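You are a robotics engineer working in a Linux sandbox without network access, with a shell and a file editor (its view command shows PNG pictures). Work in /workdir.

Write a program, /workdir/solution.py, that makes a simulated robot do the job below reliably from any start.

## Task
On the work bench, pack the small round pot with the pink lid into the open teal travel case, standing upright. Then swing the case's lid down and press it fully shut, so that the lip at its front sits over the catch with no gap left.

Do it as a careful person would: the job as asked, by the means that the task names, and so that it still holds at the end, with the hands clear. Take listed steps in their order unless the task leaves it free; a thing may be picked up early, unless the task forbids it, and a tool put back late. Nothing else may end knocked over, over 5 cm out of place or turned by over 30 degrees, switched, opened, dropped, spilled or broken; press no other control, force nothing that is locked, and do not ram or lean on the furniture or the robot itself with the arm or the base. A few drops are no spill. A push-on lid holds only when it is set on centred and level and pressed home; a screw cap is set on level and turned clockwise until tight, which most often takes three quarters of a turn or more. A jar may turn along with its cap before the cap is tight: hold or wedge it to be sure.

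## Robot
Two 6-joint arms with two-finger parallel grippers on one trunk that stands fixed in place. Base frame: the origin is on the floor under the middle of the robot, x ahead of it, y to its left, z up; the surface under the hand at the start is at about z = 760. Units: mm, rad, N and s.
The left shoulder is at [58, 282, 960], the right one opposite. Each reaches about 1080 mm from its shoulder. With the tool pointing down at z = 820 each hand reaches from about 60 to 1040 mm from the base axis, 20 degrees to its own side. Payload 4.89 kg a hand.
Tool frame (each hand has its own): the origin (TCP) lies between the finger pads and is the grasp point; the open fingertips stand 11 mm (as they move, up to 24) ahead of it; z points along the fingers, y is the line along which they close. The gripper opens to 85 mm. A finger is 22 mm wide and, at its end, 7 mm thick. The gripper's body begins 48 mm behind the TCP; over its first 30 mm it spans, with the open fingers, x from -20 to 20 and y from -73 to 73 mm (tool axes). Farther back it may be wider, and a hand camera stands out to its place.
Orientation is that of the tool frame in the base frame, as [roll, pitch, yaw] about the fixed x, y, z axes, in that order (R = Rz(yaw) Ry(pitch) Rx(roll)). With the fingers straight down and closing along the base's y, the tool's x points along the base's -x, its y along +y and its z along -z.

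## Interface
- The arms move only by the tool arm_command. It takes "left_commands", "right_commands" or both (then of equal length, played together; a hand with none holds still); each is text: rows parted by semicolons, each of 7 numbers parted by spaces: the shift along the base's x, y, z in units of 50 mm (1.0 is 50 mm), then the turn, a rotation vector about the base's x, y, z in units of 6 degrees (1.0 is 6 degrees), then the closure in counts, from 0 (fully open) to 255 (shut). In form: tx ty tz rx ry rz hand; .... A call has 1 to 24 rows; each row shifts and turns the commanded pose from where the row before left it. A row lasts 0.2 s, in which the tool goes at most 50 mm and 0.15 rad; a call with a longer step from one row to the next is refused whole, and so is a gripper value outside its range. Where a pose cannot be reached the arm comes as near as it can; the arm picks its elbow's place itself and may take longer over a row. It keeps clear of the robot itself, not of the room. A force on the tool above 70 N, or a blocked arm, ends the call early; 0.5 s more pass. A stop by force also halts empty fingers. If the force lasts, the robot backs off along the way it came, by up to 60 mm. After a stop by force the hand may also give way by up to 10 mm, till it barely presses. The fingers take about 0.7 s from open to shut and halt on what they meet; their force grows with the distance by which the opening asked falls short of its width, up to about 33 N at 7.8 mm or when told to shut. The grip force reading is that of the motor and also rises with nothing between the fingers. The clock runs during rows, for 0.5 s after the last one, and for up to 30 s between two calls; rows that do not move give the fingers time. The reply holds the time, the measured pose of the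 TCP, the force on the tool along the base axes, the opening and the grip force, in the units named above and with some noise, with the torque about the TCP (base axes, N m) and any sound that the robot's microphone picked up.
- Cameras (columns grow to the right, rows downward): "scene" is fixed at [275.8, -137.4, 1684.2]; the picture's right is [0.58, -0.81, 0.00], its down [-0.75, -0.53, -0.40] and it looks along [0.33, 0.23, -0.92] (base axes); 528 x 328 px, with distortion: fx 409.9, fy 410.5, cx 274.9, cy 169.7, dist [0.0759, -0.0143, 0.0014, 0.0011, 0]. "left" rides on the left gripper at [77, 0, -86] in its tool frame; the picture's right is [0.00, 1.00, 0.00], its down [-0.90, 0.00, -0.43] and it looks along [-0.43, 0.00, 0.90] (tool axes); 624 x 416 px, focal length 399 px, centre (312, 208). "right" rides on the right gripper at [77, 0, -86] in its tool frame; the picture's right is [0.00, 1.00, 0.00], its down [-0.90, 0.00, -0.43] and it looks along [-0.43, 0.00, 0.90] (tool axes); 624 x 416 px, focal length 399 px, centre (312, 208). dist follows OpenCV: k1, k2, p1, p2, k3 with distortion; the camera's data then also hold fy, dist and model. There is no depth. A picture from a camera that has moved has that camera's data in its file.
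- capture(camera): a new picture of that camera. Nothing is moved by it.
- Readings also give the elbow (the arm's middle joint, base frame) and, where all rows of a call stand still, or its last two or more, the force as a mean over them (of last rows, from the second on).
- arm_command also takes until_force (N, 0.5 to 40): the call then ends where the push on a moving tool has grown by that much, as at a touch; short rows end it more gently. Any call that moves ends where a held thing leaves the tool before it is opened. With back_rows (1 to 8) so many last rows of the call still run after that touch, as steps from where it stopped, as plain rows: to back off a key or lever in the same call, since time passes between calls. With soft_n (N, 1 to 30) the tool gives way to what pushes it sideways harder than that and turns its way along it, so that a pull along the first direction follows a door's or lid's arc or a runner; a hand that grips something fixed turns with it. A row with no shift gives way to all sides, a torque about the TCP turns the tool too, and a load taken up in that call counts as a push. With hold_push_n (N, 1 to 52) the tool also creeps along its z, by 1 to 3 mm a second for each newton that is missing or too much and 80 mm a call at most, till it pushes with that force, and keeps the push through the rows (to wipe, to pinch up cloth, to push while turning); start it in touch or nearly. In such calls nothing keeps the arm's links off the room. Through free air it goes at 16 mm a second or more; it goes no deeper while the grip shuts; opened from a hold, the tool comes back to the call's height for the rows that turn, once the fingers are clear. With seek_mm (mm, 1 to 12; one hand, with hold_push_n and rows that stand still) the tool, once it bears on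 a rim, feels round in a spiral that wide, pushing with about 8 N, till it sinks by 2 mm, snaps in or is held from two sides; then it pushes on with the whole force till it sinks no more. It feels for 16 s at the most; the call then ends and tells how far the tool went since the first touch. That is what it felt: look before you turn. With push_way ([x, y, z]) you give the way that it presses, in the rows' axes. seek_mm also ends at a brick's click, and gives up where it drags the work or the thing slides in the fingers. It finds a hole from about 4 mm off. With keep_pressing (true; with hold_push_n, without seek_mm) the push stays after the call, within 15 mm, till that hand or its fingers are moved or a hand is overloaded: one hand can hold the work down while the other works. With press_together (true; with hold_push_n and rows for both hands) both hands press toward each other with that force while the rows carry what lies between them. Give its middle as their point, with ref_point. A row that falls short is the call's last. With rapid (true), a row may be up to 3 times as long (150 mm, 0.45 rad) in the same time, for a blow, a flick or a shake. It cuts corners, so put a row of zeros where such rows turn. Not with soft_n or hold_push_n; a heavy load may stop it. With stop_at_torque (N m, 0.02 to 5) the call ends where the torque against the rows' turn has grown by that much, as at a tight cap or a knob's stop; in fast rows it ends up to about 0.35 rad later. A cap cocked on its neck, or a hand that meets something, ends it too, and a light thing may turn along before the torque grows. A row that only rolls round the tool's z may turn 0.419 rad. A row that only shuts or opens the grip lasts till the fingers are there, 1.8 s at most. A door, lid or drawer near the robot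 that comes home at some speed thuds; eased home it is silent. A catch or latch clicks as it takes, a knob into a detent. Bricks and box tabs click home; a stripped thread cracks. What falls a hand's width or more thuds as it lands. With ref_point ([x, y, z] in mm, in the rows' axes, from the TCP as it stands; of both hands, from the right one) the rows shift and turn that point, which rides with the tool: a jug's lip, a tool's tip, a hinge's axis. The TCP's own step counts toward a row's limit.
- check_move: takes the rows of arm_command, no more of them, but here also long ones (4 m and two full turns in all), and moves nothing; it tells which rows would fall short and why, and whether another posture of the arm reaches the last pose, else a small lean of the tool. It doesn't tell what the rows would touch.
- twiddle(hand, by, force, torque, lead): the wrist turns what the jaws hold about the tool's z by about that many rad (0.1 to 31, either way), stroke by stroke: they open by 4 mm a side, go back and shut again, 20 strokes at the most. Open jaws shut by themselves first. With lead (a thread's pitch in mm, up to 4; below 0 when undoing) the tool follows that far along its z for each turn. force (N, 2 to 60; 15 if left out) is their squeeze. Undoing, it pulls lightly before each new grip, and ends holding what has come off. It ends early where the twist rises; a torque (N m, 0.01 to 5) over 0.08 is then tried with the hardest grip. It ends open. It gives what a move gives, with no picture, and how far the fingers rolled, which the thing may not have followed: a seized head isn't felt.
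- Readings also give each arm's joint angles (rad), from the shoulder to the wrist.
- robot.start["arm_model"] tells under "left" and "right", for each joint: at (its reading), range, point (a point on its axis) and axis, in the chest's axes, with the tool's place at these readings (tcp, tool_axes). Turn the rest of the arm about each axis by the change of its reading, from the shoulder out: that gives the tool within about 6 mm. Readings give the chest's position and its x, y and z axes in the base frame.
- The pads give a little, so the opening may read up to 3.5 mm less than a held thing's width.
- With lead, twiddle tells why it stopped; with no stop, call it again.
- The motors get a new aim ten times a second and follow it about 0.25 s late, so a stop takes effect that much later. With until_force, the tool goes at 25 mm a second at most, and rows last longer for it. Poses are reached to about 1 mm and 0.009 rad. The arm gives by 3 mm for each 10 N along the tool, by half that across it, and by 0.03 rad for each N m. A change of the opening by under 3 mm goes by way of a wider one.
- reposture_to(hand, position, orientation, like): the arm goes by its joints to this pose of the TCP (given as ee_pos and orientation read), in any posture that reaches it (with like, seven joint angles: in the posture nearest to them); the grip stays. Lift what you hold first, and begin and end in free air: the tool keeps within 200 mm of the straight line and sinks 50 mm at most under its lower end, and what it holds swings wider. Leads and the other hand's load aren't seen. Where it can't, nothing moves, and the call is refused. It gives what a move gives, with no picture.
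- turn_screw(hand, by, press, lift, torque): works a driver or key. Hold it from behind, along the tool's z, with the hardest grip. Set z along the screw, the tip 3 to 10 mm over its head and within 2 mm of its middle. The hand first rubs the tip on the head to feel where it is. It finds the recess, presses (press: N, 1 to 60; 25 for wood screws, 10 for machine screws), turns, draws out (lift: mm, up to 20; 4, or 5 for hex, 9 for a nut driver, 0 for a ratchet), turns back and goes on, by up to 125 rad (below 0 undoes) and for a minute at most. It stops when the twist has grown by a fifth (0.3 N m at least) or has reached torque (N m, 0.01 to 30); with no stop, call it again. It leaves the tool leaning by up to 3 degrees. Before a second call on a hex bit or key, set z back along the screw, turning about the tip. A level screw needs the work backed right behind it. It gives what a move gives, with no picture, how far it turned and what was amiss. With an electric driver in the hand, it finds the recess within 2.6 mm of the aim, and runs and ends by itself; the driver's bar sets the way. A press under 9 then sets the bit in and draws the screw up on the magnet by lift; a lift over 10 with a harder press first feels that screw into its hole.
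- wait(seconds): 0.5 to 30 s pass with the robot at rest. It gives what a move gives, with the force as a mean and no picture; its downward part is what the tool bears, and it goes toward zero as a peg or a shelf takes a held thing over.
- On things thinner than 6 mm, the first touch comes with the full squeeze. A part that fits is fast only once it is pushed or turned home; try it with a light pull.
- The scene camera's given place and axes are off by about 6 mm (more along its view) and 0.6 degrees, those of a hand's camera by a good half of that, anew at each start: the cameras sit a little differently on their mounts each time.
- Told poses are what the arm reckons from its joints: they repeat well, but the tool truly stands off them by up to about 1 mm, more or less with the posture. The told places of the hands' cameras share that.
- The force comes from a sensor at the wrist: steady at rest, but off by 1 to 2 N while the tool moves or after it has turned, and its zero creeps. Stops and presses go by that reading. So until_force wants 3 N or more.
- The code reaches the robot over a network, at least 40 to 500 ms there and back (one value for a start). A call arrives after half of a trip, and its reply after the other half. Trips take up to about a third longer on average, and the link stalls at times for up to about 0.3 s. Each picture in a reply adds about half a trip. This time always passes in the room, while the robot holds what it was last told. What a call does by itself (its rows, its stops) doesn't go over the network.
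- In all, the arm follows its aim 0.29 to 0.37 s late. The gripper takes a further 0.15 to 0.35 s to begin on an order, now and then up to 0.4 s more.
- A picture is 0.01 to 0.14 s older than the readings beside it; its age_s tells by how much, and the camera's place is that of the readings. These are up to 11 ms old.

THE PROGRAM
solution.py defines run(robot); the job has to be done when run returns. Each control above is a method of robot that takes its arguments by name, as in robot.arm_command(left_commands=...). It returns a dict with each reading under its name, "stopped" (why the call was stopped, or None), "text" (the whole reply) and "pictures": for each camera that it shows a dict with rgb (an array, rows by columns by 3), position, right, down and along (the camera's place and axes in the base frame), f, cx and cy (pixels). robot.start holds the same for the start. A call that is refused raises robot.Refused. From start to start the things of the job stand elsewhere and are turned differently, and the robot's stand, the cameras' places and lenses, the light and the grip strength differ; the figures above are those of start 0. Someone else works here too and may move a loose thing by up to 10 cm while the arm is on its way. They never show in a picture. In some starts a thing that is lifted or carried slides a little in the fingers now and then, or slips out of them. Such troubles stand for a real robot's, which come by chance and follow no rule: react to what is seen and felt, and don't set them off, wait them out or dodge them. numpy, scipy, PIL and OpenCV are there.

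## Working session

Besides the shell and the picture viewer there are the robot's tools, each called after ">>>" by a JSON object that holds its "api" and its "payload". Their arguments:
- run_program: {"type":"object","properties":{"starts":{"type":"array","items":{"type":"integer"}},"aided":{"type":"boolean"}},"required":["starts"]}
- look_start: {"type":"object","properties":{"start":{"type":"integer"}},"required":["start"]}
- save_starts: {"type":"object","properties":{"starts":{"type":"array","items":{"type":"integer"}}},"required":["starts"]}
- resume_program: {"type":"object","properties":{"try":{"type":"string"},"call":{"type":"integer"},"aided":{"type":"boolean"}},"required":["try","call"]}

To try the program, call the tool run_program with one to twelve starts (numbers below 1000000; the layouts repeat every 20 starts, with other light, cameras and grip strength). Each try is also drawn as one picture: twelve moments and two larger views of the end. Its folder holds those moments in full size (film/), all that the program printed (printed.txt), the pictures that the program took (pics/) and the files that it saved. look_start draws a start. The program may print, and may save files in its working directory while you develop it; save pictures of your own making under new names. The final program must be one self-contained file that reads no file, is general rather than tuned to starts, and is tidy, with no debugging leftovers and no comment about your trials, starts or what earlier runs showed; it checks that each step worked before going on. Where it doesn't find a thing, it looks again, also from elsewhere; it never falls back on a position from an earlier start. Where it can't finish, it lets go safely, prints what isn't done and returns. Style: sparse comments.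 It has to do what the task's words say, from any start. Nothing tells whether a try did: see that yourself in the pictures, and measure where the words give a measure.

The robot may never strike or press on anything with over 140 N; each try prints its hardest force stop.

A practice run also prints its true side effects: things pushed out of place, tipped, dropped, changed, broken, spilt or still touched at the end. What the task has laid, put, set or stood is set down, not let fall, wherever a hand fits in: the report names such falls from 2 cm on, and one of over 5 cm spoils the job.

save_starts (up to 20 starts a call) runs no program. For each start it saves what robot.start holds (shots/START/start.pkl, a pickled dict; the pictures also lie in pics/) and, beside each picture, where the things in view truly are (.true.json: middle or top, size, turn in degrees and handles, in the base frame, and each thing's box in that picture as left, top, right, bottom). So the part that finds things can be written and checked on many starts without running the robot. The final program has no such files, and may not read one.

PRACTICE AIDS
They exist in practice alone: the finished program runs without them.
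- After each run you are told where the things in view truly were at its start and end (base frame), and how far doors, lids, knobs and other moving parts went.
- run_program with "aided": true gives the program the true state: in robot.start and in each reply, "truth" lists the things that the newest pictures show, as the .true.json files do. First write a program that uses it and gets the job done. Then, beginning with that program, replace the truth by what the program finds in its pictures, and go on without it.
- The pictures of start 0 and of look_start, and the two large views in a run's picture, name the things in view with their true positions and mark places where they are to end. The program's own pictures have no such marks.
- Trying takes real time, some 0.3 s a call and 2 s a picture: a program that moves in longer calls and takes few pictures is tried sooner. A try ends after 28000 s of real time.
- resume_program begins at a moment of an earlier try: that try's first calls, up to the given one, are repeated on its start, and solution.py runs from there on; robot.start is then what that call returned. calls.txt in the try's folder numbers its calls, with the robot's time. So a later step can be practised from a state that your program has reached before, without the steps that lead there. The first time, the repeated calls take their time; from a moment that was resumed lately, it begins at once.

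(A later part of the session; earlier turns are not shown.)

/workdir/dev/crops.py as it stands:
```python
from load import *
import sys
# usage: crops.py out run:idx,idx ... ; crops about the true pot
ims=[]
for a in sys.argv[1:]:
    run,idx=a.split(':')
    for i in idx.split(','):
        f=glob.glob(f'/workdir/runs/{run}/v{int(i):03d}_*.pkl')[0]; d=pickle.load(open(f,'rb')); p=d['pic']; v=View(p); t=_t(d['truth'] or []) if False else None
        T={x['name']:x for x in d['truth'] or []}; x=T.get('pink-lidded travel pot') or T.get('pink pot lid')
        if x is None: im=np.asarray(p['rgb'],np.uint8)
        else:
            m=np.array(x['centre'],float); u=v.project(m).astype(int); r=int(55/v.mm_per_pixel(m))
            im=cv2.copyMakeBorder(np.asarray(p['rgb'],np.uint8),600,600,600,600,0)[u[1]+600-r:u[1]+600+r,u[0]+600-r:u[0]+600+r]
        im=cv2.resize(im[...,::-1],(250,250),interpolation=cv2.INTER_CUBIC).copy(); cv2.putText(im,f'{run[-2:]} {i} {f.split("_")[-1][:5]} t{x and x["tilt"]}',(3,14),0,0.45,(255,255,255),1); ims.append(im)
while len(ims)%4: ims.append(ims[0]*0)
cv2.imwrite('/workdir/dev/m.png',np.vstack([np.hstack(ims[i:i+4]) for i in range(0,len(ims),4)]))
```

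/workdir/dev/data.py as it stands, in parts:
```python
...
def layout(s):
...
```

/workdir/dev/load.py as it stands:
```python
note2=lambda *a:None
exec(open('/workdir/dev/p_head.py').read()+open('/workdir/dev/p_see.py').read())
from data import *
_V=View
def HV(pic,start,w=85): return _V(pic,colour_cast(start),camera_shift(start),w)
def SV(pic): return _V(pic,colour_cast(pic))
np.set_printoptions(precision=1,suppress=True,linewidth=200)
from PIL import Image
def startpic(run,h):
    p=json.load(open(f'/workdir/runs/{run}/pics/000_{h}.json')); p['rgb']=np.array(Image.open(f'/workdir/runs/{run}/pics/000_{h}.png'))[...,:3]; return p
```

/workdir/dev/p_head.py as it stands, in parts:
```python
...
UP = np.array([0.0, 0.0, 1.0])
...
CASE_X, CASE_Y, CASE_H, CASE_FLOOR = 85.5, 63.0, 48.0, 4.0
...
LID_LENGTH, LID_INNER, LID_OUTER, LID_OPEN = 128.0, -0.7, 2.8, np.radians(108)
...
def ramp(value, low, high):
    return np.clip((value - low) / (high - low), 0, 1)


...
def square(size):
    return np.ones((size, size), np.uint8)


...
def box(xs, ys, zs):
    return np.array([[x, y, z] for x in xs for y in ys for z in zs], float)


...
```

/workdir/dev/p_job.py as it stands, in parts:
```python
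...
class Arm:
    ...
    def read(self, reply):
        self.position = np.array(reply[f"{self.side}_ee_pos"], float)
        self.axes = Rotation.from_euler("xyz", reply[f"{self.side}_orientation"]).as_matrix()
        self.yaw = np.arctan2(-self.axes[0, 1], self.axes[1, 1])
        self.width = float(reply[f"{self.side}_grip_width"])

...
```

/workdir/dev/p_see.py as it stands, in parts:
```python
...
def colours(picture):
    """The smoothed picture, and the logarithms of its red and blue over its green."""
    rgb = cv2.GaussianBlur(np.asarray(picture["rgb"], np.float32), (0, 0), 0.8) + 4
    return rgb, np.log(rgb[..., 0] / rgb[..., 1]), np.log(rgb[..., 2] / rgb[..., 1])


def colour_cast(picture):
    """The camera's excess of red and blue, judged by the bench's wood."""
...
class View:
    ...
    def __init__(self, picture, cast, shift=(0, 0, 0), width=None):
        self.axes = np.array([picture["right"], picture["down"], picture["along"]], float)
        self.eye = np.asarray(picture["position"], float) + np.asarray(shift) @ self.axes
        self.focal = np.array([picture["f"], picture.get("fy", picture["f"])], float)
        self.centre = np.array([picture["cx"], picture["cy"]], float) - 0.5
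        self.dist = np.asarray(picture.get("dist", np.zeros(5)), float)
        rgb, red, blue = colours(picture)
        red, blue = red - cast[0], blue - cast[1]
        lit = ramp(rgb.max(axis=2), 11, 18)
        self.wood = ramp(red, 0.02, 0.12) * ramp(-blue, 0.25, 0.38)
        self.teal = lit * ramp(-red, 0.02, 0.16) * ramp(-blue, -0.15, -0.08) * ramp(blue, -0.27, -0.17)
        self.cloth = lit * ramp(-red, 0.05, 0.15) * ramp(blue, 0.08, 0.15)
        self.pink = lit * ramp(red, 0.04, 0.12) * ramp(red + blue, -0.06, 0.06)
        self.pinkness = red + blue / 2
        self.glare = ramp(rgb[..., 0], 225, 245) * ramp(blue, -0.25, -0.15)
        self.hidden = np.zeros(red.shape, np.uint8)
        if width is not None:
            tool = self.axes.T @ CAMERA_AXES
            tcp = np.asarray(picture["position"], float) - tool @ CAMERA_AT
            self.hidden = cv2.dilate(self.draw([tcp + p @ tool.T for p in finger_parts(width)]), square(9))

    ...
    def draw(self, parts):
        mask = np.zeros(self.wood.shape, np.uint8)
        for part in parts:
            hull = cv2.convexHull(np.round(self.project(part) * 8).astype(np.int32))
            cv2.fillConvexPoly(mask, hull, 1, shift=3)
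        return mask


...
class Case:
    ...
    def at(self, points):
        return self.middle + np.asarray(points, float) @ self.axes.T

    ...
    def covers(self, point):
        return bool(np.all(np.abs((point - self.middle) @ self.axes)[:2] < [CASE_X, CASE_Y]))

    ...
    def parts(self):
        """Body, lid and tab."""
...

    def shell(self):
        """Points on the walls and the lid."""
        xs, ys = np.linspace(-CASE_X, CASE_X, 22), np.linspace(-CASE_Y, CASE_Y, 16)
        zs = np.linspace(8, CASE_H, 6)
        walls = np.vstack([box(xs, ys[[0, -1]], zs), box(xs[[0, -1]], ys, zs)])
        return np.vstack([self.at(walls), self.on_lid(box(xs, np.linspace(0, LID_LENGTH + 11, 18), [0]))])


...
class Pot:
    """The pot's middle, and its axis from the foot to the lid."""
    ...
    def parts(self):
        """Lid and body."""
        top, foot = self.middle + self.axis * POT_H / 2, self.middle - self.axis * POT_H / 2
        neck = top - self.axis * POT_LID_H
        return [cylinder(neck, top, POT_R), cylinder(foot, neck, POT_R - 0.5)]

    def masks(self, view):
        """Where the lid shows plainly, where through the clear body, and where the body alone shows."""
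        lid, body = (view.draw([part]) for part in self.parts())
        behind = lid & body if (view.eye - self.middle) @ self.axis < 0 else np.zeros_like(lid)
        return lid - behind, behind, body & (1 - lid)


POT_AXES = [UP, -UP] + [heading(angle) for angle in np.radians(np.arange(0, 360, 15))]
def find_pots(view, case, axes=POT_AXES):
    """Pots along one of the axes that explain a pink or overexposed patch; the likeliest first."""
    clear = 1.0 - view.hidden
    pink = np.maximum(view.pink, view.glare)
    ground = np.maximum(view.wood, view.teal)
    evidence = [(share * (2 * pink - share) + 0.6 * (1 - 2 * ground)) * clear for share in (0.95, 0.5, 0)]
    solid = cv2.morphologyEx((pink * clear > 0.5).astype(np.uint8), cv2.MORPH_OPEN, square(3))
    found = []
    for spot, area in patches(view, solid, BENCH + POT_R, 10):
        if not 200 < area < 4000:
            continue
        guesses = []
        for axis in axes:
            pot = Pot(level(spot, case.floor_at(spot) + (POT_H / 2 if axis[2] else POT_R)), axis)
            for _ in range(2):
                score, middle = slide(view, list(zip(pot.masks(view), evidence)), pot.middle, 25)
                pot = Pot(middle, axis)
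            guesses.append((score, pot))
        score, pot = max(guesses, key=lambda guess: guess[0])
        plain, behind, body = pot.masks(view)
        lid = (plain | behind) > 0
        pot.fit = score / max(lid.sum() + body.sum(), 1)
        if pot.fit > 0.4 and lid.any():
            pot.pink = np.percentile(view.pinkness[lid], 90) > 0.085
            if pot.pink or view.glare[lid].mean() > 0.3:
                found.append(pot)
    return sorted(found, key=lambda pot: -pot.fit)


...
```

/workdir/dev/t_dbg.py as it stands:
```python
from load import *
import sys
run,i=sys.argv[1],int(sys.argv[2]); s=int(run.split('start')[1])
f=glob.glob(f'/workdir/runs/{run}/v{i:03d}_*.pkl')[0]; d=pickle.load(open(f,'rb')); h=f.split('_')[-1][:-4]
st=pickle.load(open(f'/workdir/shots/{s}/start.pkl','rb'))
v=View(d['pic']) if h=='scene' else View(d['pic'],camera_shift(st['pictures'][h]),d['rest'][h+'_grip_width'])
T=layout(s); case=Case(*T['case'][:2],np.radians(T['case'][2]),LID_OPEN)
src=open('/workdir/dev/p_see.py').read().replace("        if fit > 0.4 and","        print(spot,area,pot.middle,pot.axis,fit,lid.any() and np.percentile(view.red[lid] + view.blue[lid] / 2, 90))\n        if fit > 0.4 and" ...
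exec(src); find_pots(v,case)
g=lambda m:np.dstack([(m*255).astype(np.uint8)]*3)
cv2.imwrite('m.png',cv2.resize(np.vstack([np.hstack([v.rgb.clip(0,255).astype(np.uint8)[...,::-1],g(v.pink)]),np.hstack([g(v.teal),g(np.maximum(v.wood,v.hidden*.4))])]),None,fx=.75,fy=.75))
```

>>> {"api": "run_program", "payload": {"starts": [40,42,43,46], "aided": true}}

```text
start 40: the program ran to its end; ended at 179 s after 97 calls; force stops 0; side effects: none; picture: runs/017_start40/film.png
truly, at the start (base frame, mm): pink-lidded travel pot middle [531.0, 150.0, 777.0], turned 180.0 degrees; case top [591.0, -20.0, 764.0], turned 180.0 degrees; travel case lid middle [591.0, -107.0, 872.0], turned to 108.0 degrees (shut 0.0, open 108.0); large white pump head middle [632.0, 210.0, 992.0], slid to -0.0 (shut 0.0, open 14.0); large white pump top middle [635.0, 205.0, 869.0], turned -146.0 degrees; travel case snap lip middle [591.0, -122.0, 935.0], slid to -0.0 (shut 0.0, open 2.0); white spray button middle [620.0, 350.0, 871.0], slid to -0.0 (shut 0.0, open 5.0); clear spray cover middle [620.0, 350.0, 867.0], turned 165.0 degrees; large white-topped pump bottle middle [635.0, 205.0, 858.0], turned -146.0 degrees; white spray top middle [620.0, 350.0, 813.0], turned 165.0 degrees; small orange pump middle [625.0, 435.0, 871.0], slid to -0.0 (shut 0.0, open 6.0); orange pump top middle [620.0, 435.0, 812.0], turned 4.0 degrees; small white-topped spray bottle middle [620.0, 350.0, 805.0], turned 165.0 degrees; pink pot lid middle [531.0, 150.0, 791.0], turned 180.0 degrees; pink spray button middle [620.0, 520.0, 871.0], slid to -0.0 (shut 0.0, open 5.0); clear spray cover middle [620.0, 520.0, 867.0], turned -170.0 degrees
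truly, at the end (base frame, mm): pink-lidded travel pot middle [591.0, -19.0, 781.0], turned 89.0 degrees; case top [591.0, -20.0, 764.0], turned -180.0 degrees; travel case lid middle [591.0, -19.0, 810.0], turned to -0.0 degrees (shut 0.0, open 108.0); large white pump head middle [632.0, 210.0, 992.0], slid to -0.0 (shut 0.0, open 14.0); white spray button middle [620.0, 350.0, 871.0], slid to -0.0 (shut 0.0, open 5.0); clear spray cover middle [620.0, 350.0, 867.0], turned 165.0 degrees; small orange pump middle [625.0, 435.0, 871.0], slid to -0.0 (shut 0.0, open 6.0); large white pump top middle [635.0, 205.0, 869.0], turned -146.0 degrees; white spray top middle [620.0, 350.0, 813.0], turned 165.0 degrees; orange pump top middle [620.0, 435.0, 812.0], turned 4.0 degrees; pink spray top middle [620.0, 520.0, 813.0], turned -170.0 degrees; small white-topped spray bottle middle [620.0, 350.0, 805.0], turned 165.0 degrees; small orange-topped lotion bottle middle [620.0, 435.0, 805.0], turned 4.0 degrees; large white-topped pump bottle middle [635.0, 205.0, 858.0], turned -146.0 degrees; small pink-topped spray bottle middle [620.0, 520.0, 805.0], turned -170.0 degrees
truly, parts that move: travel case lid turns from 0 (shut) to 108 (open) degrees: 108 at the start, -0 to 108 on the way, -0 at the end; large white pump head slides from 0 (shut) to 14 (open) mm: -0 at the start, -0 to -0 on the way, -0 at the end; travel case snap lip slides from 0 (shut) to 2 (open) mm: -0 at the start, -0 to 0.3 on the way, 0 at the end; white spray button slides from 0 (shut) to 5 (open) mm: -0 at the start, -0 to -0 on the way, -0 at the end; small orange pump slides from 0 (shut) to 6 (open) mm: -0 at the start, -0 to -0 on the way, -0 at the end; pink spray button slides from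 0 (shut) to 5 (open) mm: -0 at the start, -0 to -0 on the way, -0 at the end

start 42: the program ran to its end; ended at 273 s after 156 calls; force stops 0; side effects: none; picture: runs/017_start42/film.png
truly, at the start (base frame, mm): case top [499.0, -50.0, 764.0], turned -170.0 degrees; travel case lid middle [514.0, -136.0, 872.0], turned to 108.0 degrees (shut 0.0, open 108.0); large white pump head middle [632.0, 210.0, 992.0], slid to -0.0 (shut 0.0, open 14.0); travel case snap lip middle [517.0, -150.0, 935.0], slid to -0.0 (shut 0.0, open 2.0); large white pump top middle [635.0, 205.0, 869.0], turned -146.0 degrees; large white-topped pump bottle middle [635.0, 205.0, 858.0], turned -146.0 degrees; white spray button middle [620.0, 350.0, 871.0], slid to -0.0 (shut 0.0, open 5.0); clear spray cover middle [620.0, 350.0, 867.0], turned 165.0 degrees; white spray top middle [620.0, 350.0, 813.0], turned 165.0 degrees; pink pot lid middle [450.0, 150.0, 791.0], turned 180.0 degrees; travel case middle [499.0, -50.0, 784.0], turned -170.0 degrees; blue cleaning cloth middle [642.0, -262.0, 763.0], its own corners [[538.0, -164.0, 763.0], [542.0, -361.0, 763.0], [741.0, -357.0, 763.0], [736.0, -160.0, 764.0]], 100% lying open; small orange pump middle [625.0, 435.0, 871.0], slid to -0.0 (shut 0.0, open 6.0); small white-topped spray bottle middle [620.0, 350.0, 805.0], turned 165.0 degrees; orange pump top middle [620.0, 435.0, 812.0], turned 4.0 degrees; small orange-topped lotion bottle middle [620.0, 435.0, 805.0], turned 4.0 degrees
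truly, at the end (base frame, mm): case top [499.0, -50.0, 764.0], turned -170.0 degrees; travel case lid middle [499.0, -49.0, 810.0], turned to -0.0 degrees (shut 0.0, open 108.0); large white pump top middle [635.0, 205.0, 869.0], turned -146.0 degrees; small white-topped spray bottle middle [620.0, 350.0, 805.0], turned 165.0 degrees; large white-topped pump bottle middle [635.0, 205.0, 858.0], turned -146.0 degrees
truly, parts that move: travel case lid turns from 0 (shut) to 108 (open) degrees: 108 at the start, -0 to 108 on the way, -0 at the end; large white pump head slides from 0 (shut) to 14 (open) mm: -0 at the start, -0 to -0 on the way, -0 at the end; travel case snap lip slides from 0 (shut) to 2 (open) mm: -0 at the start, -0 to 0.5 on the way, 0 at the end; white spray button slides from 0 (shut) to 5 (open) mm: -0 at the start, -0 to -0 on the way, -0 at the end; small orange pump slides from 0 (shut) to 6 (open) mm: -0 at the start, -0 to -0 on the way, -0 at the end

start 43: the program ran to its end; ended at 97 s after 68 calls; force stops 0; side effects: pot pink tipped; pot pink was dropped, not set down; pink-lidded travel pot was let fall 6 cm into its place; picture: runs/017_start43/film.png
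truly, at the start (base frame, mm): pink-lidded travel pot middle [480.0, 160.0, 777.0], turned 180.0 degrees; case top [540.0, -10.0, 764.0], turned 180.0 degrees; travel case lid middle [540.0, -97.0, 872.0], turned to 108.0 degrees (shut 0.0, open 108.0); large white pump head middle [632.0, 260.0, 992.0], slid to -0.0 (shut 0.0, open 14.0); large white pump top middle [635.0, 255.0, 869.0], turned -146.0 degrees; travel case snap lip middle [540.0, -112.0, 935.0], slid to -0.0 (shut 0.0, open 2.0); white spray button middle [620.0, 400.0, 871.0], slid to -0.0 (shut 0.0, open 5.0); clear spray cover middle [620.0, 400.0, 867.0], turned 165.0 degrees; large white-topped pump bottle middle [635.0, 255.0, 858.0], turned -146.0 degrees; white spray top middle [620.0, 400.0, 813.0], turned 165.0 degrees; small orange pump middle [626.0, 485.0, 871.0], slid to -0.0 (shut 0.0, open 6.0); small white-topped spray bottle middle [620.0, 400.0, 805.0], turned 165.0 degrees; orange pump top middle [620.0, 485.0, 812.0], turned 4.0 degrees; small orange-topped lotion bottle middle [620.0, 485.0, 805.0], turned 4.0 degrees; pink pot lid middle [480.0, 160.0, 791.0], turned 180.0 degrees; green screw cap middle [890.0, 260.0, 930.0], turned -90.0 degrees
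truly, at the end (base frame, mm): pink-lidded travel pot middle [590.0, -13.0, 783.0], turned 82.0 degrees; case top [540.0, -10.0, 764.0], turned 180.0 degrees; travel case lid middle [540.0, -97.0, 872.0], turned to 108.0 degrees (shut 0.0, open 108.0); large white pump head middle [632.0, 260.0, 992.0], slid to -0.0 (shut 0.0, open 14.0); large white pump top middle [635.0, 255.0, 869.0], turned -146.0 degrees; white spray button middle [620.0, 400.0, 871.0], slid to -0.0 (shut 0.0, open 5.0); clear spray cover middle [620.0, 400.0, 867.0], turned 165.0 degrees; white spray top middle [620.0, 400.0, 813.0], turned 165.0 degrees; travel case snap lip middle [540.0, -112.0, 935.0], slid to -0.0 (shut 0.0, open 2.0); large white-topped pump bottle middle [635.0, 255.0, 858.0], turned -146.0 degrees; small white-topped spray bottle middle [620.0, 400.0, 805.0], turned 165.0 degrees
truly, parts that move: travel case lid turns from 0 (shut) to 108 (open) degrees: 108 at the start, 108 to 108 on the way, 108 at the end; large white pump head slides from 0 (shut) to 14 (open) mm: -0 at the start, -0 to -0 on the way, -0 at the end; travel case snap lip slides from 0 (shut) to 2 (open) mm: -0 at the start, -0 to -0 on the way, -0 at the end; white spray button slides from 0 (shut) to 5 (open) mm: -0 at the start, -0 to -0 on the way, -0 at the end; small orange pump slides from 0 (shut) to 6 (open) mm: -0 at the start, -0 to -0 on the way, -0 at the end; pink spray button slides from 0 (shut) to 5 (open) mm: -0 at the start, -0 to -0 on the way, -0 at the end
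Not done: packing the pot and shutting the case (the pot can't be found)

start 46: the program ran to its end; ended at 254 s after 154 calls; force stops 0; side effects: none; picture: runs/017_start46/film.png
truly, at the start (base frame, mm): case top [342.0, -93.0, 764.0], turned 172.0 degrees; travel case lid middle [331.0, -179.0, 872.0], turned to 108.0 degrees (shut 0.0, open 108.0); large white pump head middle [631.0, 160.0, 992.0], slid to -0.0 (shut 0.0, open 14.0); large white pump top middle [635.0, 155.0, 869.0], turned -146.0 degrees; large white-topped pump bottle middle [635.0, 155.0, 858.0], turned -146.0 degrees; white spray button middle [620.0, 300.0, 871.0], slid to -0.0 (shut 0.0, open 5.0); clear spray cover middle [620.0, 300.0, 867.0], turned 165.0 degrees; white spray top middle [620.0, 300.0, 813.0], turned 165.0 degrees; blue cleaning cloth middle [643.0, -312.0, 763.0], its own corners [[538.0, -214.0, 763.0], [542.0, -411.0, 763.0], [741.0, -407.0, 763.0], [736.0, -210.0, 764.0]], 100% lying open; travel case snap lip middle [329.0, -193.0, 935.0], slid to -0.0 (shut 0.0, open 2.0); small orange pump middle [625.0, 385.0, 871.0], slid to -0.0 (shut 0.0, open 6.0); small white-topped spray bottle middle [620.0, 300.0, 805.0], turned 165.0 degrees; orange pump top middle [620.0, 385.0, 812.0], turned 4.0 degrees; pink pot lid middle [295.0, 100.0, 791.0], turned 180.0 degrees; small orange-topped lotion bottle middle [620.0, 385.0, 805.0], turned 4.0 degrees; small funnel middle [760.0, 280.0, 783.0], turned -180.0 degrees
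truly, at the end (base frame, mm): case top [342.0, -93.0, 764.0], turned 173.0 degrees; travel case lid middle [342.0, -91.0, 810.0], turned to -0.0 degrees (shut 0.0, open 108.0); small orange pump middle [625.0, 385.0, 871.0], slid to -0.0 (shut 0.0, open 6.0); large white pump head middle [631.0, 160.0, 992.0], slid to -0.0 (shut 0.0, open 14.0); white spray button middle [620.0, 300.0, 871.0], slid to -0.0 (shut 0.0, open 5.0); orange pump top middle [620.0, 385.0, 812.0], turned 4.0 degrees; white spray top middle [620.0, 300.0, 813.0], turned 165.0 degrees; pink spray top middle [620.0, 470.0, 813.0], turned -170.0 degrees; large white pump top middle [635.0, 155.0, 869.0], turned -146.0 degrees; white pot lid middle [565.0, 470.0, 791.0], turned 180.0 degrees; small orange-topped lotion bottle middle [620.0, 385.0, 805.0], turned 4.0 degrees; small white-topped spray bottle middle [620.0, 300.0, 805.0], turned 165.0 degrees; small pink-topped spray bottle middle [620.0, 470.0, 805.0], turned -170.0 degrees; large white-topped pump bottle middle [635.0, 155.0, 858.0], turned -146.0 degrees; blue cleaning cloth middle [643.0, -312.0, 763.0], its own corners [[538.0, -214.0, 763.0], [542.0, -411.0, 763.0], [741.0, -407.0, 763.0], [736.0, -210.0, 764.0]], 100% lying open
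truly, parts that move: travel case lid turns from 0 (shut) to 108 (open) degrees: 108 at the start, -0 to 108 on the way, -0 at the end; large white pump head slides from 0 (shut) to 14 (open) mm: -0 at the start, -0 to -0 on the way, -0 at the end; white spray button slides from 0 (shut) to 5 (open) mm: -0 at the start, -0 to -0 on the way, -0 at the end; travel case snap lip slides from 0 (shut) to 2 (open) mm: -0 at the start, -0 to 0.3 on the way, 0 at the end; small orange pump slides from 0 (shut) to 6 (open) mm: -0 at the start, -0 to -0 on the way, -0 at the end
```

```bash
cd /workdir; cat > dev/lg.sh <<'E'
# compact log: lg.sh RUN [from]
awk -v f=${2:-0} '{ if ($1+0>0) n=$1+0; if (n>=f) print }' /workdir/runs/$1/log.txt | sed 's/ case \[[^]]*\] [-0-9.]* lid/ lid/; s/\.0\([],]\)/\1/g' | grep -E '#|STOP|\| pot' | grep -v 'stayed\|# carry\|# case' | sed 's/ F\[[^]]*\]//; s/ lid 108.0//' | cut -c1-${3:-170}
E
bash dev/lg.sh 017_start43 25; echo; bash dev/lg.sh 017_start42 23 | grep -v '# pot'; echo;  bash dev/lg.sh 017_start40 20 | grep -v '# pot' | head -8; cd dev; ls ../runs/017_start43/v*
```

```text
25 [34.8] l [538.8, -10.7, 856] w44.1 | pot [539, -11, 845] 0
26 [36.2] l [538.9, -10.6, 856] w55.6 | pot [590, -13, 783] 180
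      # pot 1129.10 ()
      # pot 1132.20 ()
      # pot 1128.80 ()
      # pot 1133.60 ()
      # pot 1129.40 ()
      # pot 1129.70 ()
      # pot 1129.40 ()
      # pot 1128.60 ()

23 [34.6] l [474.1, 52.5, 855.5] w44.1 | pot [475, 52, 845] 1
24 [36] l [474.2, 52.4, 855.5] w55.5 | pot [543, 135, 781] 173
25 [38.1] l [474.2, 52.4, 855.5] w0.0 | pot [544, 139, 779] 180
      # misfits (([0, 0, 1], -8.51), ([-0, -0, -1], -19.32))
      # grasp (0.00, 0.00, 0) (12, 50, 41, 33, 7, 0, 1, 14, 14, 21, 0, 0, 0, 5, 0, 0, 0, 0, 1, 14, 14)
46 [69.7] l [544.7, 138.1, 787.6] w43.7 | pot [544, 138, 779] 180
48 [72.7] l [544.5, 139.5, 856.1] w43.7 | pot [544, 140, 847] 180
50 [79.9] l [410.5, 144.1, 856.5] w43.7 | pot [411, 138, 850] 143
51 [81.6] l [410.4, 143.7, 856.9] w43.7 | pot [411, 136, 854] 118
52 [84.6] l [410.5, 143.7, 803.5] w43.7 uf4 | pot [411, 135, 800] 118
54 [88.4] l [410.2, 143.5, 791.1] w43.7 uf4 STOP stopped in row 9 (left hand):  | pot [411, 135, 788] 118
56 [90.9] l [410.2, 143.5, 791.1] w43.7 uf4 STOP stopped in row 2 (left hand): 
      # down (803.50, 791.10, 791.10)
57 [92.3] l [410.1, 143.5, 791] w57.8 | pot [410, 149, 781] 89
58 [94.8] l [409.8, 144.4, 1080.1] w57.8 | pot [409, 149, 781] 89
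      # misfits (([-0, -1, 0], -18.63))
      # grasp (0.00, 1.57, 0) (0, 0, 0, 0, 0, 0, 0, 0, 0, 0, 0, 0, 0, 0, 0, 0, 0, 0, 0, 0, 0)
74 [123.3] l [407.9, 149.3, 788.1] w42.9 | pot [408, 149, 781] 88
76 [126.4] l [408.3, 149.1, 855.5] w42.9 | pot [409, 149, 849] 87
78 [132.7] l [410.6, 143.4, 856.5] w42.9 | pot [411, 138, 854] 25
79 [135.7] l [410.2, 143.6, 803.8] w42.9 uf4 | pot [411, 138, 801] 25
81 [139.9] l [410.4, 143.3, 786.6] w42.9 uf4 STOP stopped in row 11 (left hand): | pot [411, 138, 783] 25
83 [142.4] l [410.4, 143.4, 786.6] w42.9 uf4 STOP stopped in row 3 (left hand): 
      # down (803.80, 786.60, 786.60)
84 [143.9] l [410.3, 143.4, 786.6] w57.8 | pot [411, 148, 777] 0
      # misfits (([0, 0, 1], -26.66), ([-0, -0, -1], -14.33))
      # grasp (0.00, 0.00, 0) (0, 0, 0, 0, 0, 0, 0, 0, 0, 0, 0, 0, 0, 0, 0, 0, 0, 0, 0, 0, 0)
104 [176.2] l [409.8, 148.1, 855.4] w42.9 | pot [411, 148, 844] 0
107 [181] l [453.1, 50.5, 856.1] w42.9 | pot [454, 50, 844] 0
109 [184.6] l [498.9, -46.4, 855.3] w42.9 | pot [499, -47, 844] 0
111 [188] l [499.1, -46.7, 808.9] w42.9 uf4 | pot [500, -47, 797] 0
113 [192.2] l [499.3, -47.1, 792.5] w42.9 uf4 STOP stopped in row 11 (left hand): | pot [500, -48, 781] 0
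115 [194.8] l [499.3, -47.1, 792.5] w42.9 uf4 STOP stopped in row 3 (left hand): 
      # down (808.90, 792.50, 792.50)
      # misfits (([0, 0, 1], -21.22), ([-0, -0, -1], -11.36))
      # grasp (1.57, -0.79, 0) (31, 18, 6, 0, 0, 0, 0, 0, 0, 3, 15, 29, 31, 18, 10, 29, 63, 81, 86, 71, 39)
      # swing -45 (0, 0, 0, 0)
133 [232.5] r [447.1, -9.5, 848.7] w33.8 | pot [500, -48, 781] 0 lid 9.0
134 [234.2] r [445.4, 0, 852.2] w33.8 | pot [500, -48, 781] 0 lid 1.6
142 [249.5] r [493.3, -0.9, 836.3] w0.0 uf15 STOP stopped in row 15 (right hand) HEARD thud | pot [500, -48, 781] 0 lid -0.0
146 [255.8] r [493, -1, 836.5] w0.0 uf3 STOP stopped in row 11 (right hand)
150 [262.6] r [508.7, -94.1, 836.4] w0.0 uf3 STOP stopped in row 12 (right hand)
      # touch (836.30, 836.50, 836.40)

20 [33] l [529.8, 149.9, 856] w44.0 | pot [531, 150, 845] 0
21 [34.9] l [529.9, 149.9, 856.1] w55.6 | pot [531, 150, 777] 0
      # misfits (([0, 0, 1], -27.92), ([-0, -0, -1], -13.77))
      # grasp (0.00, 0.00, 0) (106, 128, 69, 7, 0, 0, 6, 5, 5, 0, 0, 0, 0, 0, 0, 0, 0, 0, 6, 5, 5)
45 [73.8] l [531.4, 150.3, 856] w44.0 | pot [531, 150, 845] 0
48 [79] l [560.9, 66.4, 856.1] w44.0 | pot [561, 66, 845] 0
50 [82.7] l [590.3, -18.4, 855.7] w44.0 | pot [590, -19, 845] 1
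52 [86.5] l [590.7, -18.4, 807.9] w44.0 uf4 | pot [591, -19, 797] 1
../runs/017_start43/v002_scene.pkl
../runs/017_start43/v004_right.pkl
../runs/017_start43/v005_scene.pkl
../runs/017_start43/v007_left.pkl
../runs/017_start43/v009_left.pkl
../runs/017_start43/v012_left.pkl
../runs/017_start43/v014_left.pkl
../runs/017_start43/v017_left.pkl
../runs/017_start43/v022_right.pkl
../runs/017_start43/v024_right.pkl
../runs/017_start43/v035_right.pkl
../runs/017_start43/v036_scene.pkl
../runs/017_start43/v038_left.pkl
../runs/017_start43/v040_left.pkl
../runs/017_start43/v042_left.pkl
../runs/017_start43/v044_left.pkl
../runs/017_start43/v046_left.pkl
../runs/017_start43/v048_left.pkl
../runs/017_start43/v050_left.pkl
../runs/017_start43/v052_left.pkl
../runs/017_start43/v054_left.pkl
../runs/017_start43/v056_left.pkl
../runs/017_start43/v058_left.pkl
../runs/017_start43/v060_left.pkl
../runs/017_start43/v062_left.pkl
../runs/017_start43/v064_scene.pkl
../runs/017_start43/v066_left.pkl
```

```bash
cd /workdir/dev; sed -i "s/v=View(p); t=_t.*/v=SV(p)/" crops.py; sed -i "s/^v=View(d\['pic'\]) if.*/v=SV(d['pic']) if h=='scene' else HV(d['pic'],st['pictures'][h],d['rest'][h+'_grip_width'])/; s/        if fit > 0.4 and/        if pot.fit > 0.4 and/g; s/pot.axis,fit,lid.any() and np.percentile(view.red\[lid\] + view.blue\[lid\] \/ 2, 90)/pot.axis,pot.fit,lid.any() and np.percentile(view.pinkness[lid], 90)/; s/v.rgb.clip(0,255).astype(np.uint8)/np.asarray(d['pic']['rgb'],np.uint8)/" t_dbg.py; python3 crops.py 017_start43:35,36,38,42,46,50,54,58 012_start100:58,60,62,64,66,68,69,73; python3 - <<'E'
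from load import *
for run,idx in (('017_start43',(35,38,42,46,50,54,58)),('012_start100',(58,60,62,64,66,68,69))):
  for i in idx:
    f=glob.glob(f'/workdir/runs/{run}/v{i:03d}_*.pkl')[0]; d=pickle.load(open(f,'rb')); h=f.split('_')[-1][:-4]
    v=HV(d['pic'],startpic(run if '43' in run else '009_start100',h)); x={x['name']:x for x in d['truth']}; x=x.get('pink-lidded travel pot') or x.get('pink pot lid')
    if not x: continue
    rgb,red,blue=colours(d['pic']); c=colour_cast(startpic(run if '43' in run else '009_start100',h)); red-=c[0]; blue-=c[1]
    m=np.array(x['centre'],float); m[2]=782
    a,b,body=Pot(m,-UP).masks(v); b=b>0
    ring=(cv2.dilate(v.draw(Pot(m,-UP).parts()),square(15))-cv2.dilate(v.draw(Pot(m,-UP).parts()),square(7)))>0
    np.set_printoptions(precision=2)
    if b.any(): print(run,i,'behind red',np.percentile(red[b],[10,50,90]),'blue',np.percentile(blue[b],[10,50,90]),'G %.0f'%np.median(rgb[...,1][b]),'pink %.2f teal %.2f'%(v.pink[b].mean(),v.teal[b].mean()),'| body %.2f %.2f teal %.2f'%(np.median(red[body>0]),np.median(blue[body>0]),v.teal[body>0].mean()),'| ring %.2f %.2f'%(np.median(red[ring]),np.median(blue[ring])))
E
```

```text
017_start43 35 behind red [-0.27 -0.25 -0.24] blue [-0.07 -0.05 -0.04] G 56 pink 0.00 teal 1.00 | body -0.22 -0.04 teal 0.85 | ring -0.25 -0.04
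017_start43 38 behind red [0.02 0.08 0.13] blue [-0.16 -0.1  -0.07] G 77 pink 0.19 teal 0.01 | body 0.02 -0.11 teal 0.22 | ring -0.27 -0.04
017_start43 42 behind red [0.03 0.08 0.13] blue [-0.17 -0.1  -0.07] G 80 pink 0.15 teal 0.01 | body 0.02 -0.10 teal 0.24 | ring -0.27 -0.04
017_start43 46 behind red [0.02 0.09 0.13] blue [-0.16 -0.1  -0.07] G 79 pink 0.20 teal 0.01 | body 0.02 -0.11 teal 0.22 | ring -0.27 -0.04
017_start43 50 behind red [0.02 0.08 0.13] blue [-0.17 -0.09 -0.07] G 83 pink 0.17 teal 0.01 | body 0.02 -0.11 teal 0.23 | ring -0.27 -0.04
017_start43 54 behind red [0.02 0.09 0.14] blue [-0.17 -0.1  -0.07] G 81 pink 0.20 teal 0.01 | body 0.02 -0.11 teal 0.21 | ring -0.27 -0.05
017_start43 58 behind red [0.02 0.08 0.13] blue [-0.16 -0.1  -0.07] G 82 pink 0.17 teal 0.01 | body 0.01 -0.11 teal 0.23 | ring -0.27 -0.04
012_start100 58 behind red [0.1  0.18 0.22] blue [-0.16 -0.08 -0.07] G 129 pink 0.78 teal 0.01 | body -0.14 -0.02 teal 0.59 | ring -0.26 0.02
012_start100 60 behind red [0.07 0.17 0.21] blue [-0.17 -0.09 -0.07] G 112 pink 0.68 teal 0.01 | body -0.04 -0.09 teal 0.44 | ring -0.28 0.00
012_start100 62 behind red [0.04 0.1  0.16] blue [-0.19 -0.09 -0.07] G 94 pink 0.29 teal 0.01 | body 0.01 -0.09 teal 0.31 | ring -0.34 -0.04
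012_start100 64 behind red [0.08 0.19 0.22] blue [-0.15 -0.08 -0.05] G 149 pink 0.80 teal 0.03 | body -0.06 -0.06 teal 0.44 | ring -0.26 0.02
012_start100 66 behind red [0.08 0.18 0.22] blue [-0.16 -0.09 -0.06] G 126 pink 0.73 teal 0.02 | body 0.02 -0.10 teal 0.37 | ring -0.28 0.02
012_start100 68 behind red [0.03 0.1  0.15] blue [-0.19 -0.09 -0.06] G 91 pink 0.29 teal 0.01 | body 0.03 -0.10 teal 0.25 | ring -0.29 -0.05
012_start100 69 behind red [-0.33 -0.29 -0.26] blue [-0.07 -0.04 -0.01] G 49 pink 0.00 teal 1.00 | body -0.19 -0.03 teal 0.67 | ring -0.29 -0.05
```

View /workdir/dev/m.png

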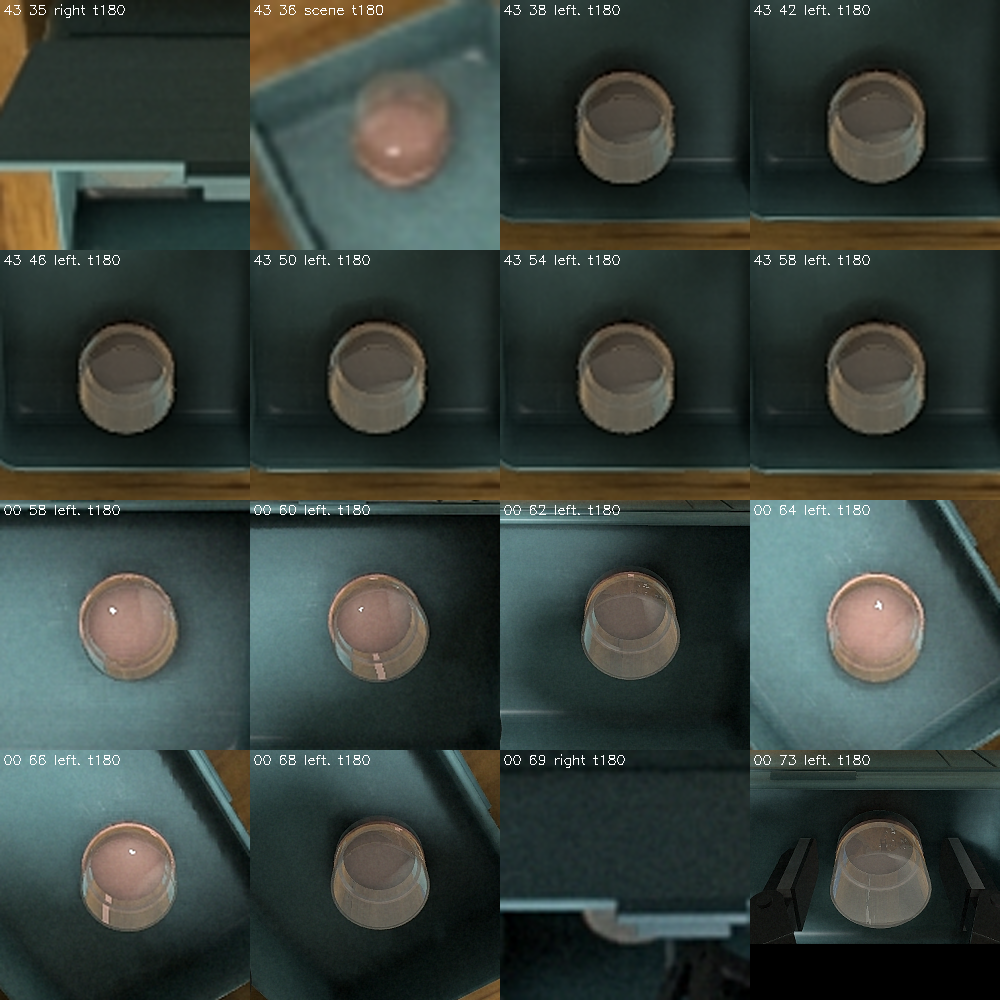

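```bash
cd /workdir/dev; python3 - <<'E'
def sub(f,a,b):
    s=open(f).read(); assert s.count(a)==1,(f,a,s.count(a)); open(f,'w').write(s.replace(a,b))
sub('p_see.py','''        self.pinkness = red + blue / 2
''','''        self.pinkness = red + blue / 2
        self.warm = lit * ramp(red, -0.03, 0.13) * (1 - self.wood)
''')
sub('p_see.py','''    pink = np.maximum(view.pink, view.glare)
''','''    pink = np.maximum.reduce([view.pink, view.glare, view.warm * view.draw([case.opening()])])
''')
sub('p_see.py','''            if pot.pink or view.glare[lid].mean() > 0.3:''','''            if pot.pink or view.glare[lid].mean() > 0.3 or case.covers(pot.middle):''')
sub('p_see.py','''    def shell(self):''','''    def opening(self):
        return self.at(box((-CASE_X, CASE_X), (-CASE_Y, CASE_Y), (CASE_H,)))

    def shell(self):''')
sub('p_see.py','''that explain a pink or overexposed patch; the likeliest first."""''','''that explain a patch that may be the lid; the likeliest first."""''')
E
cat > t_in.py <<'E'
from load import *
for run,idx,st in (('017_start43',(36,38,42,58,40,44),None),('016_start43',(36,38,40,43,45,48),None),('012_start100',(58,60,62,64,66,68,73,105,107,109,111,113,115,120),'009_start100')):
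  T=layout(int(run.split('start')[1])); case=Case(*T['case'][:2],np.radians(T['case'][2]),LID_OPEN)
  for i in idx:
    f=glob.glob(f'/workdir/runs/{run}/v{i:03d}_*.pkl')[0]; d=pickle.load(open(f,'rb')); h=f.split('_')[-1][:-4]
    v=SV(d['pic']) if h=='scene' else HV(d['pic'],startpic(st or run,h),d['rest']['left_grip_width']); x={x['name']:x for x in d['truth']}; x=x.get('pink-lidded travel pot') or x.get('pink pot lid')
    s=f"{run[-3:]} {i} {h} tilt {x['tilt']}"
    for nm,axes in (('all',POT_AXES),('up',[UP]),('inv',[-UP])):
        ps=find_pots(v,case,axes); s+=f" | {nm} "+' '.join(f"{p.axis[2]:.0f} {(p.middle-x['centre'])[:2]} {p.fit:.2f}{'P' if p.pink else ''}" for p in ps[:2])
    print(s)
E
python3 t_in.py
```

```text
t43 36 scene tilt 180 | all 0 [-111.7  718.7] 1.14 1 [-9.6 -5.3] 0.78P | up 1 [-9.6 -5.3] 0.78P 1 [-119.3  708.2] 0.60 | inv -1 [-109.8  722.4] 1.02 -1 [-1.8 -9.1] 0.75P
t43 38 left tilt 180 | all -1 [ 1.1 -0.5] 0.78 | up 1 [-5.7 -0.5] 0.65 | inv -1 [ 1.1 -0.5] 0.78
t43 42 left tilt 180 | all -1 [ 2.  -0.3] 0.77 | up 1 [-4.8 -0.2] 0.64 | inv -1 [ 2.  -0.3] 0.77
t43 58 left tilt 180 | all -1 [ 2.2 -0.3] 0.78 | up 1 [-5.9 -0.2] 0.64 | inv -1 [ 2.2 -0.3] 0.78
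t43 40 left tilt 180 | all 0 [-0.1  1.4] 0.78P | up 1 [-11.2   5. ] 0.66P | inv -1 [ 1.5 -0.1] 0.77P
t43 44 left tilt 180 | all 0 [-4.9  2.2] 0.66P | up 1 [-18.4   6.3] 0.48P | inv -1 [3. 0.] 0.65P
t43 36 scene tilt 0 | all 1 [-4.4 -7.7] 1.16P 0 [-62.4 716.3] 1.12 | up 1 [-4.4 -7.7] 1.16P 1 [-68.  705.4] 0.58 | inv -1 [-57.5 721.5] 1.10 -1 [  5.7 -12.7] 0.96P
t43 38 left tilt 0 | all 1 [-1.  -0.6] 1.19P | up 1 [-1.  -0.6] 1.19P | inv -1 [5.8 0.7] 0.92P
t43 40 left tilt 0 | all 1 [ 0.6 -0.7] 1.43P | up 1 [ 0.6 -0.7] 1.43P | inv -1 [ 3.1 -0.7] 1.19P
t43 43 left tilt 0 | all 1 [ 0.6 -0.5] 1.32P | up 1 [ 0.6 -0.5] 1.32P | inv -1 [ 4.5 -4.5] 1.03P
t43 45 left tilt 0 | all 1 [-0.2  0.5] 1.25P | up 1 [-0.2  0.5] 1.25P | inv -1 [ 4.9 -4.7] 0.92P
t43 48 left tilt 0 | all 1 [-1.   1.6] 1.16P | up 1 [-1.   1.6] 1.16P | inv -1 [ 5.1 -4.6] 0.83P
100 58 left tilt 180 | all 1 [-1.6  2.7] 1.12P | up 1 [-1.6  2.7] 1.12P | inv -1 [-0.5 -0.1] 1.04P
100 60 left tilt 180 | all 1 [-1.4  3.1] 1.01P | up 1 [-1.4  3.1] 1.01P | inv -1 [-0.6 -0.9] 0.94P
100 62 left tilt 180 | all -1 [-0.1 -2.2] 0.75 | up 1 [-0.2  4.8] 0.63 | inv -1 [-0.1 -2.2] 0.75
100 64 left tilt 180 | all 1 [-3.2 -0.5] 1.13P | up 1 [-3.2 -0.5] 1.13P | inv -1 [-0.8 -2.2] 1.04P
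100 66 left tilt 180 | all 1 [-3.4  1.6] 1.02P | up 1 [-3.4  1.6] 1.02P | inv -1 [ 0.2 -1.7] 0.96P
100 68 left tilt 180 | all -1 [ 1.1 -1.3] 0.77 | up 1 [-3.9  2.1] 0.64 | inv -1 [ 1.1 -1.3] 0.77
100 73 left tilt 180 | all -1 [ 0.5 -3.3] 0.63 | up  | inv -1 [ 0.5 -3.3] 0.63
100 105 left tilt 88 | all 0 [-2.5 -0.1] 0.64P 0 [-2.5 -0.2] 0.64P | up  | inv -1 [-1.6  0.9] 0.50P -1 [-2.4  0.6] 0.49P
100 107 left tilt 88 | all 0 [-1.  0.] 0.68P 0 [-0.6  0. ] 0.68P | up 1 [-0.9  4.1] 0.42P 1 [-0.7  4.3] 0.41P | inv -1 [-0.9  0.6] 0.56P -1 [-0.7  0.2] 0.55P
100 109 left tilt 88 | all 0 [ 0.  -1.2] 0.63P | up 1 [-0.5  3.2] 0.51P | inv -1 [-1.4  0.2] 0.60P
100 111 left tilt 88 | all 0 [-2.1 -1.3] 0.68P | up  | inv -1 [-1.6 -0.6] 0.53P
100 113 left tilt 88 | all 0 [-1.7 -0.8] 0.71P 0 [-2.1 -0.8] 0.71P | up 1 [-3.7  1.7] 0.50P 1 [-3.6  1.5] 0.50P | inv -1 [-0.  -1.8] 0.59P -1 [-0.4 -2.1] 0.59P
100 115 left tilt 88 | all 0 [-1.3 -0.1] 0.62P | up  | inv -1 [ 3.4 -2.4] 0.52P
100 120 left tilt 88 | all 0 [-0.   0.3] 0.82P | up 1 [-2.1  6.8] 0.67P | inv -1 [0.6 0.4] 0.72P
```

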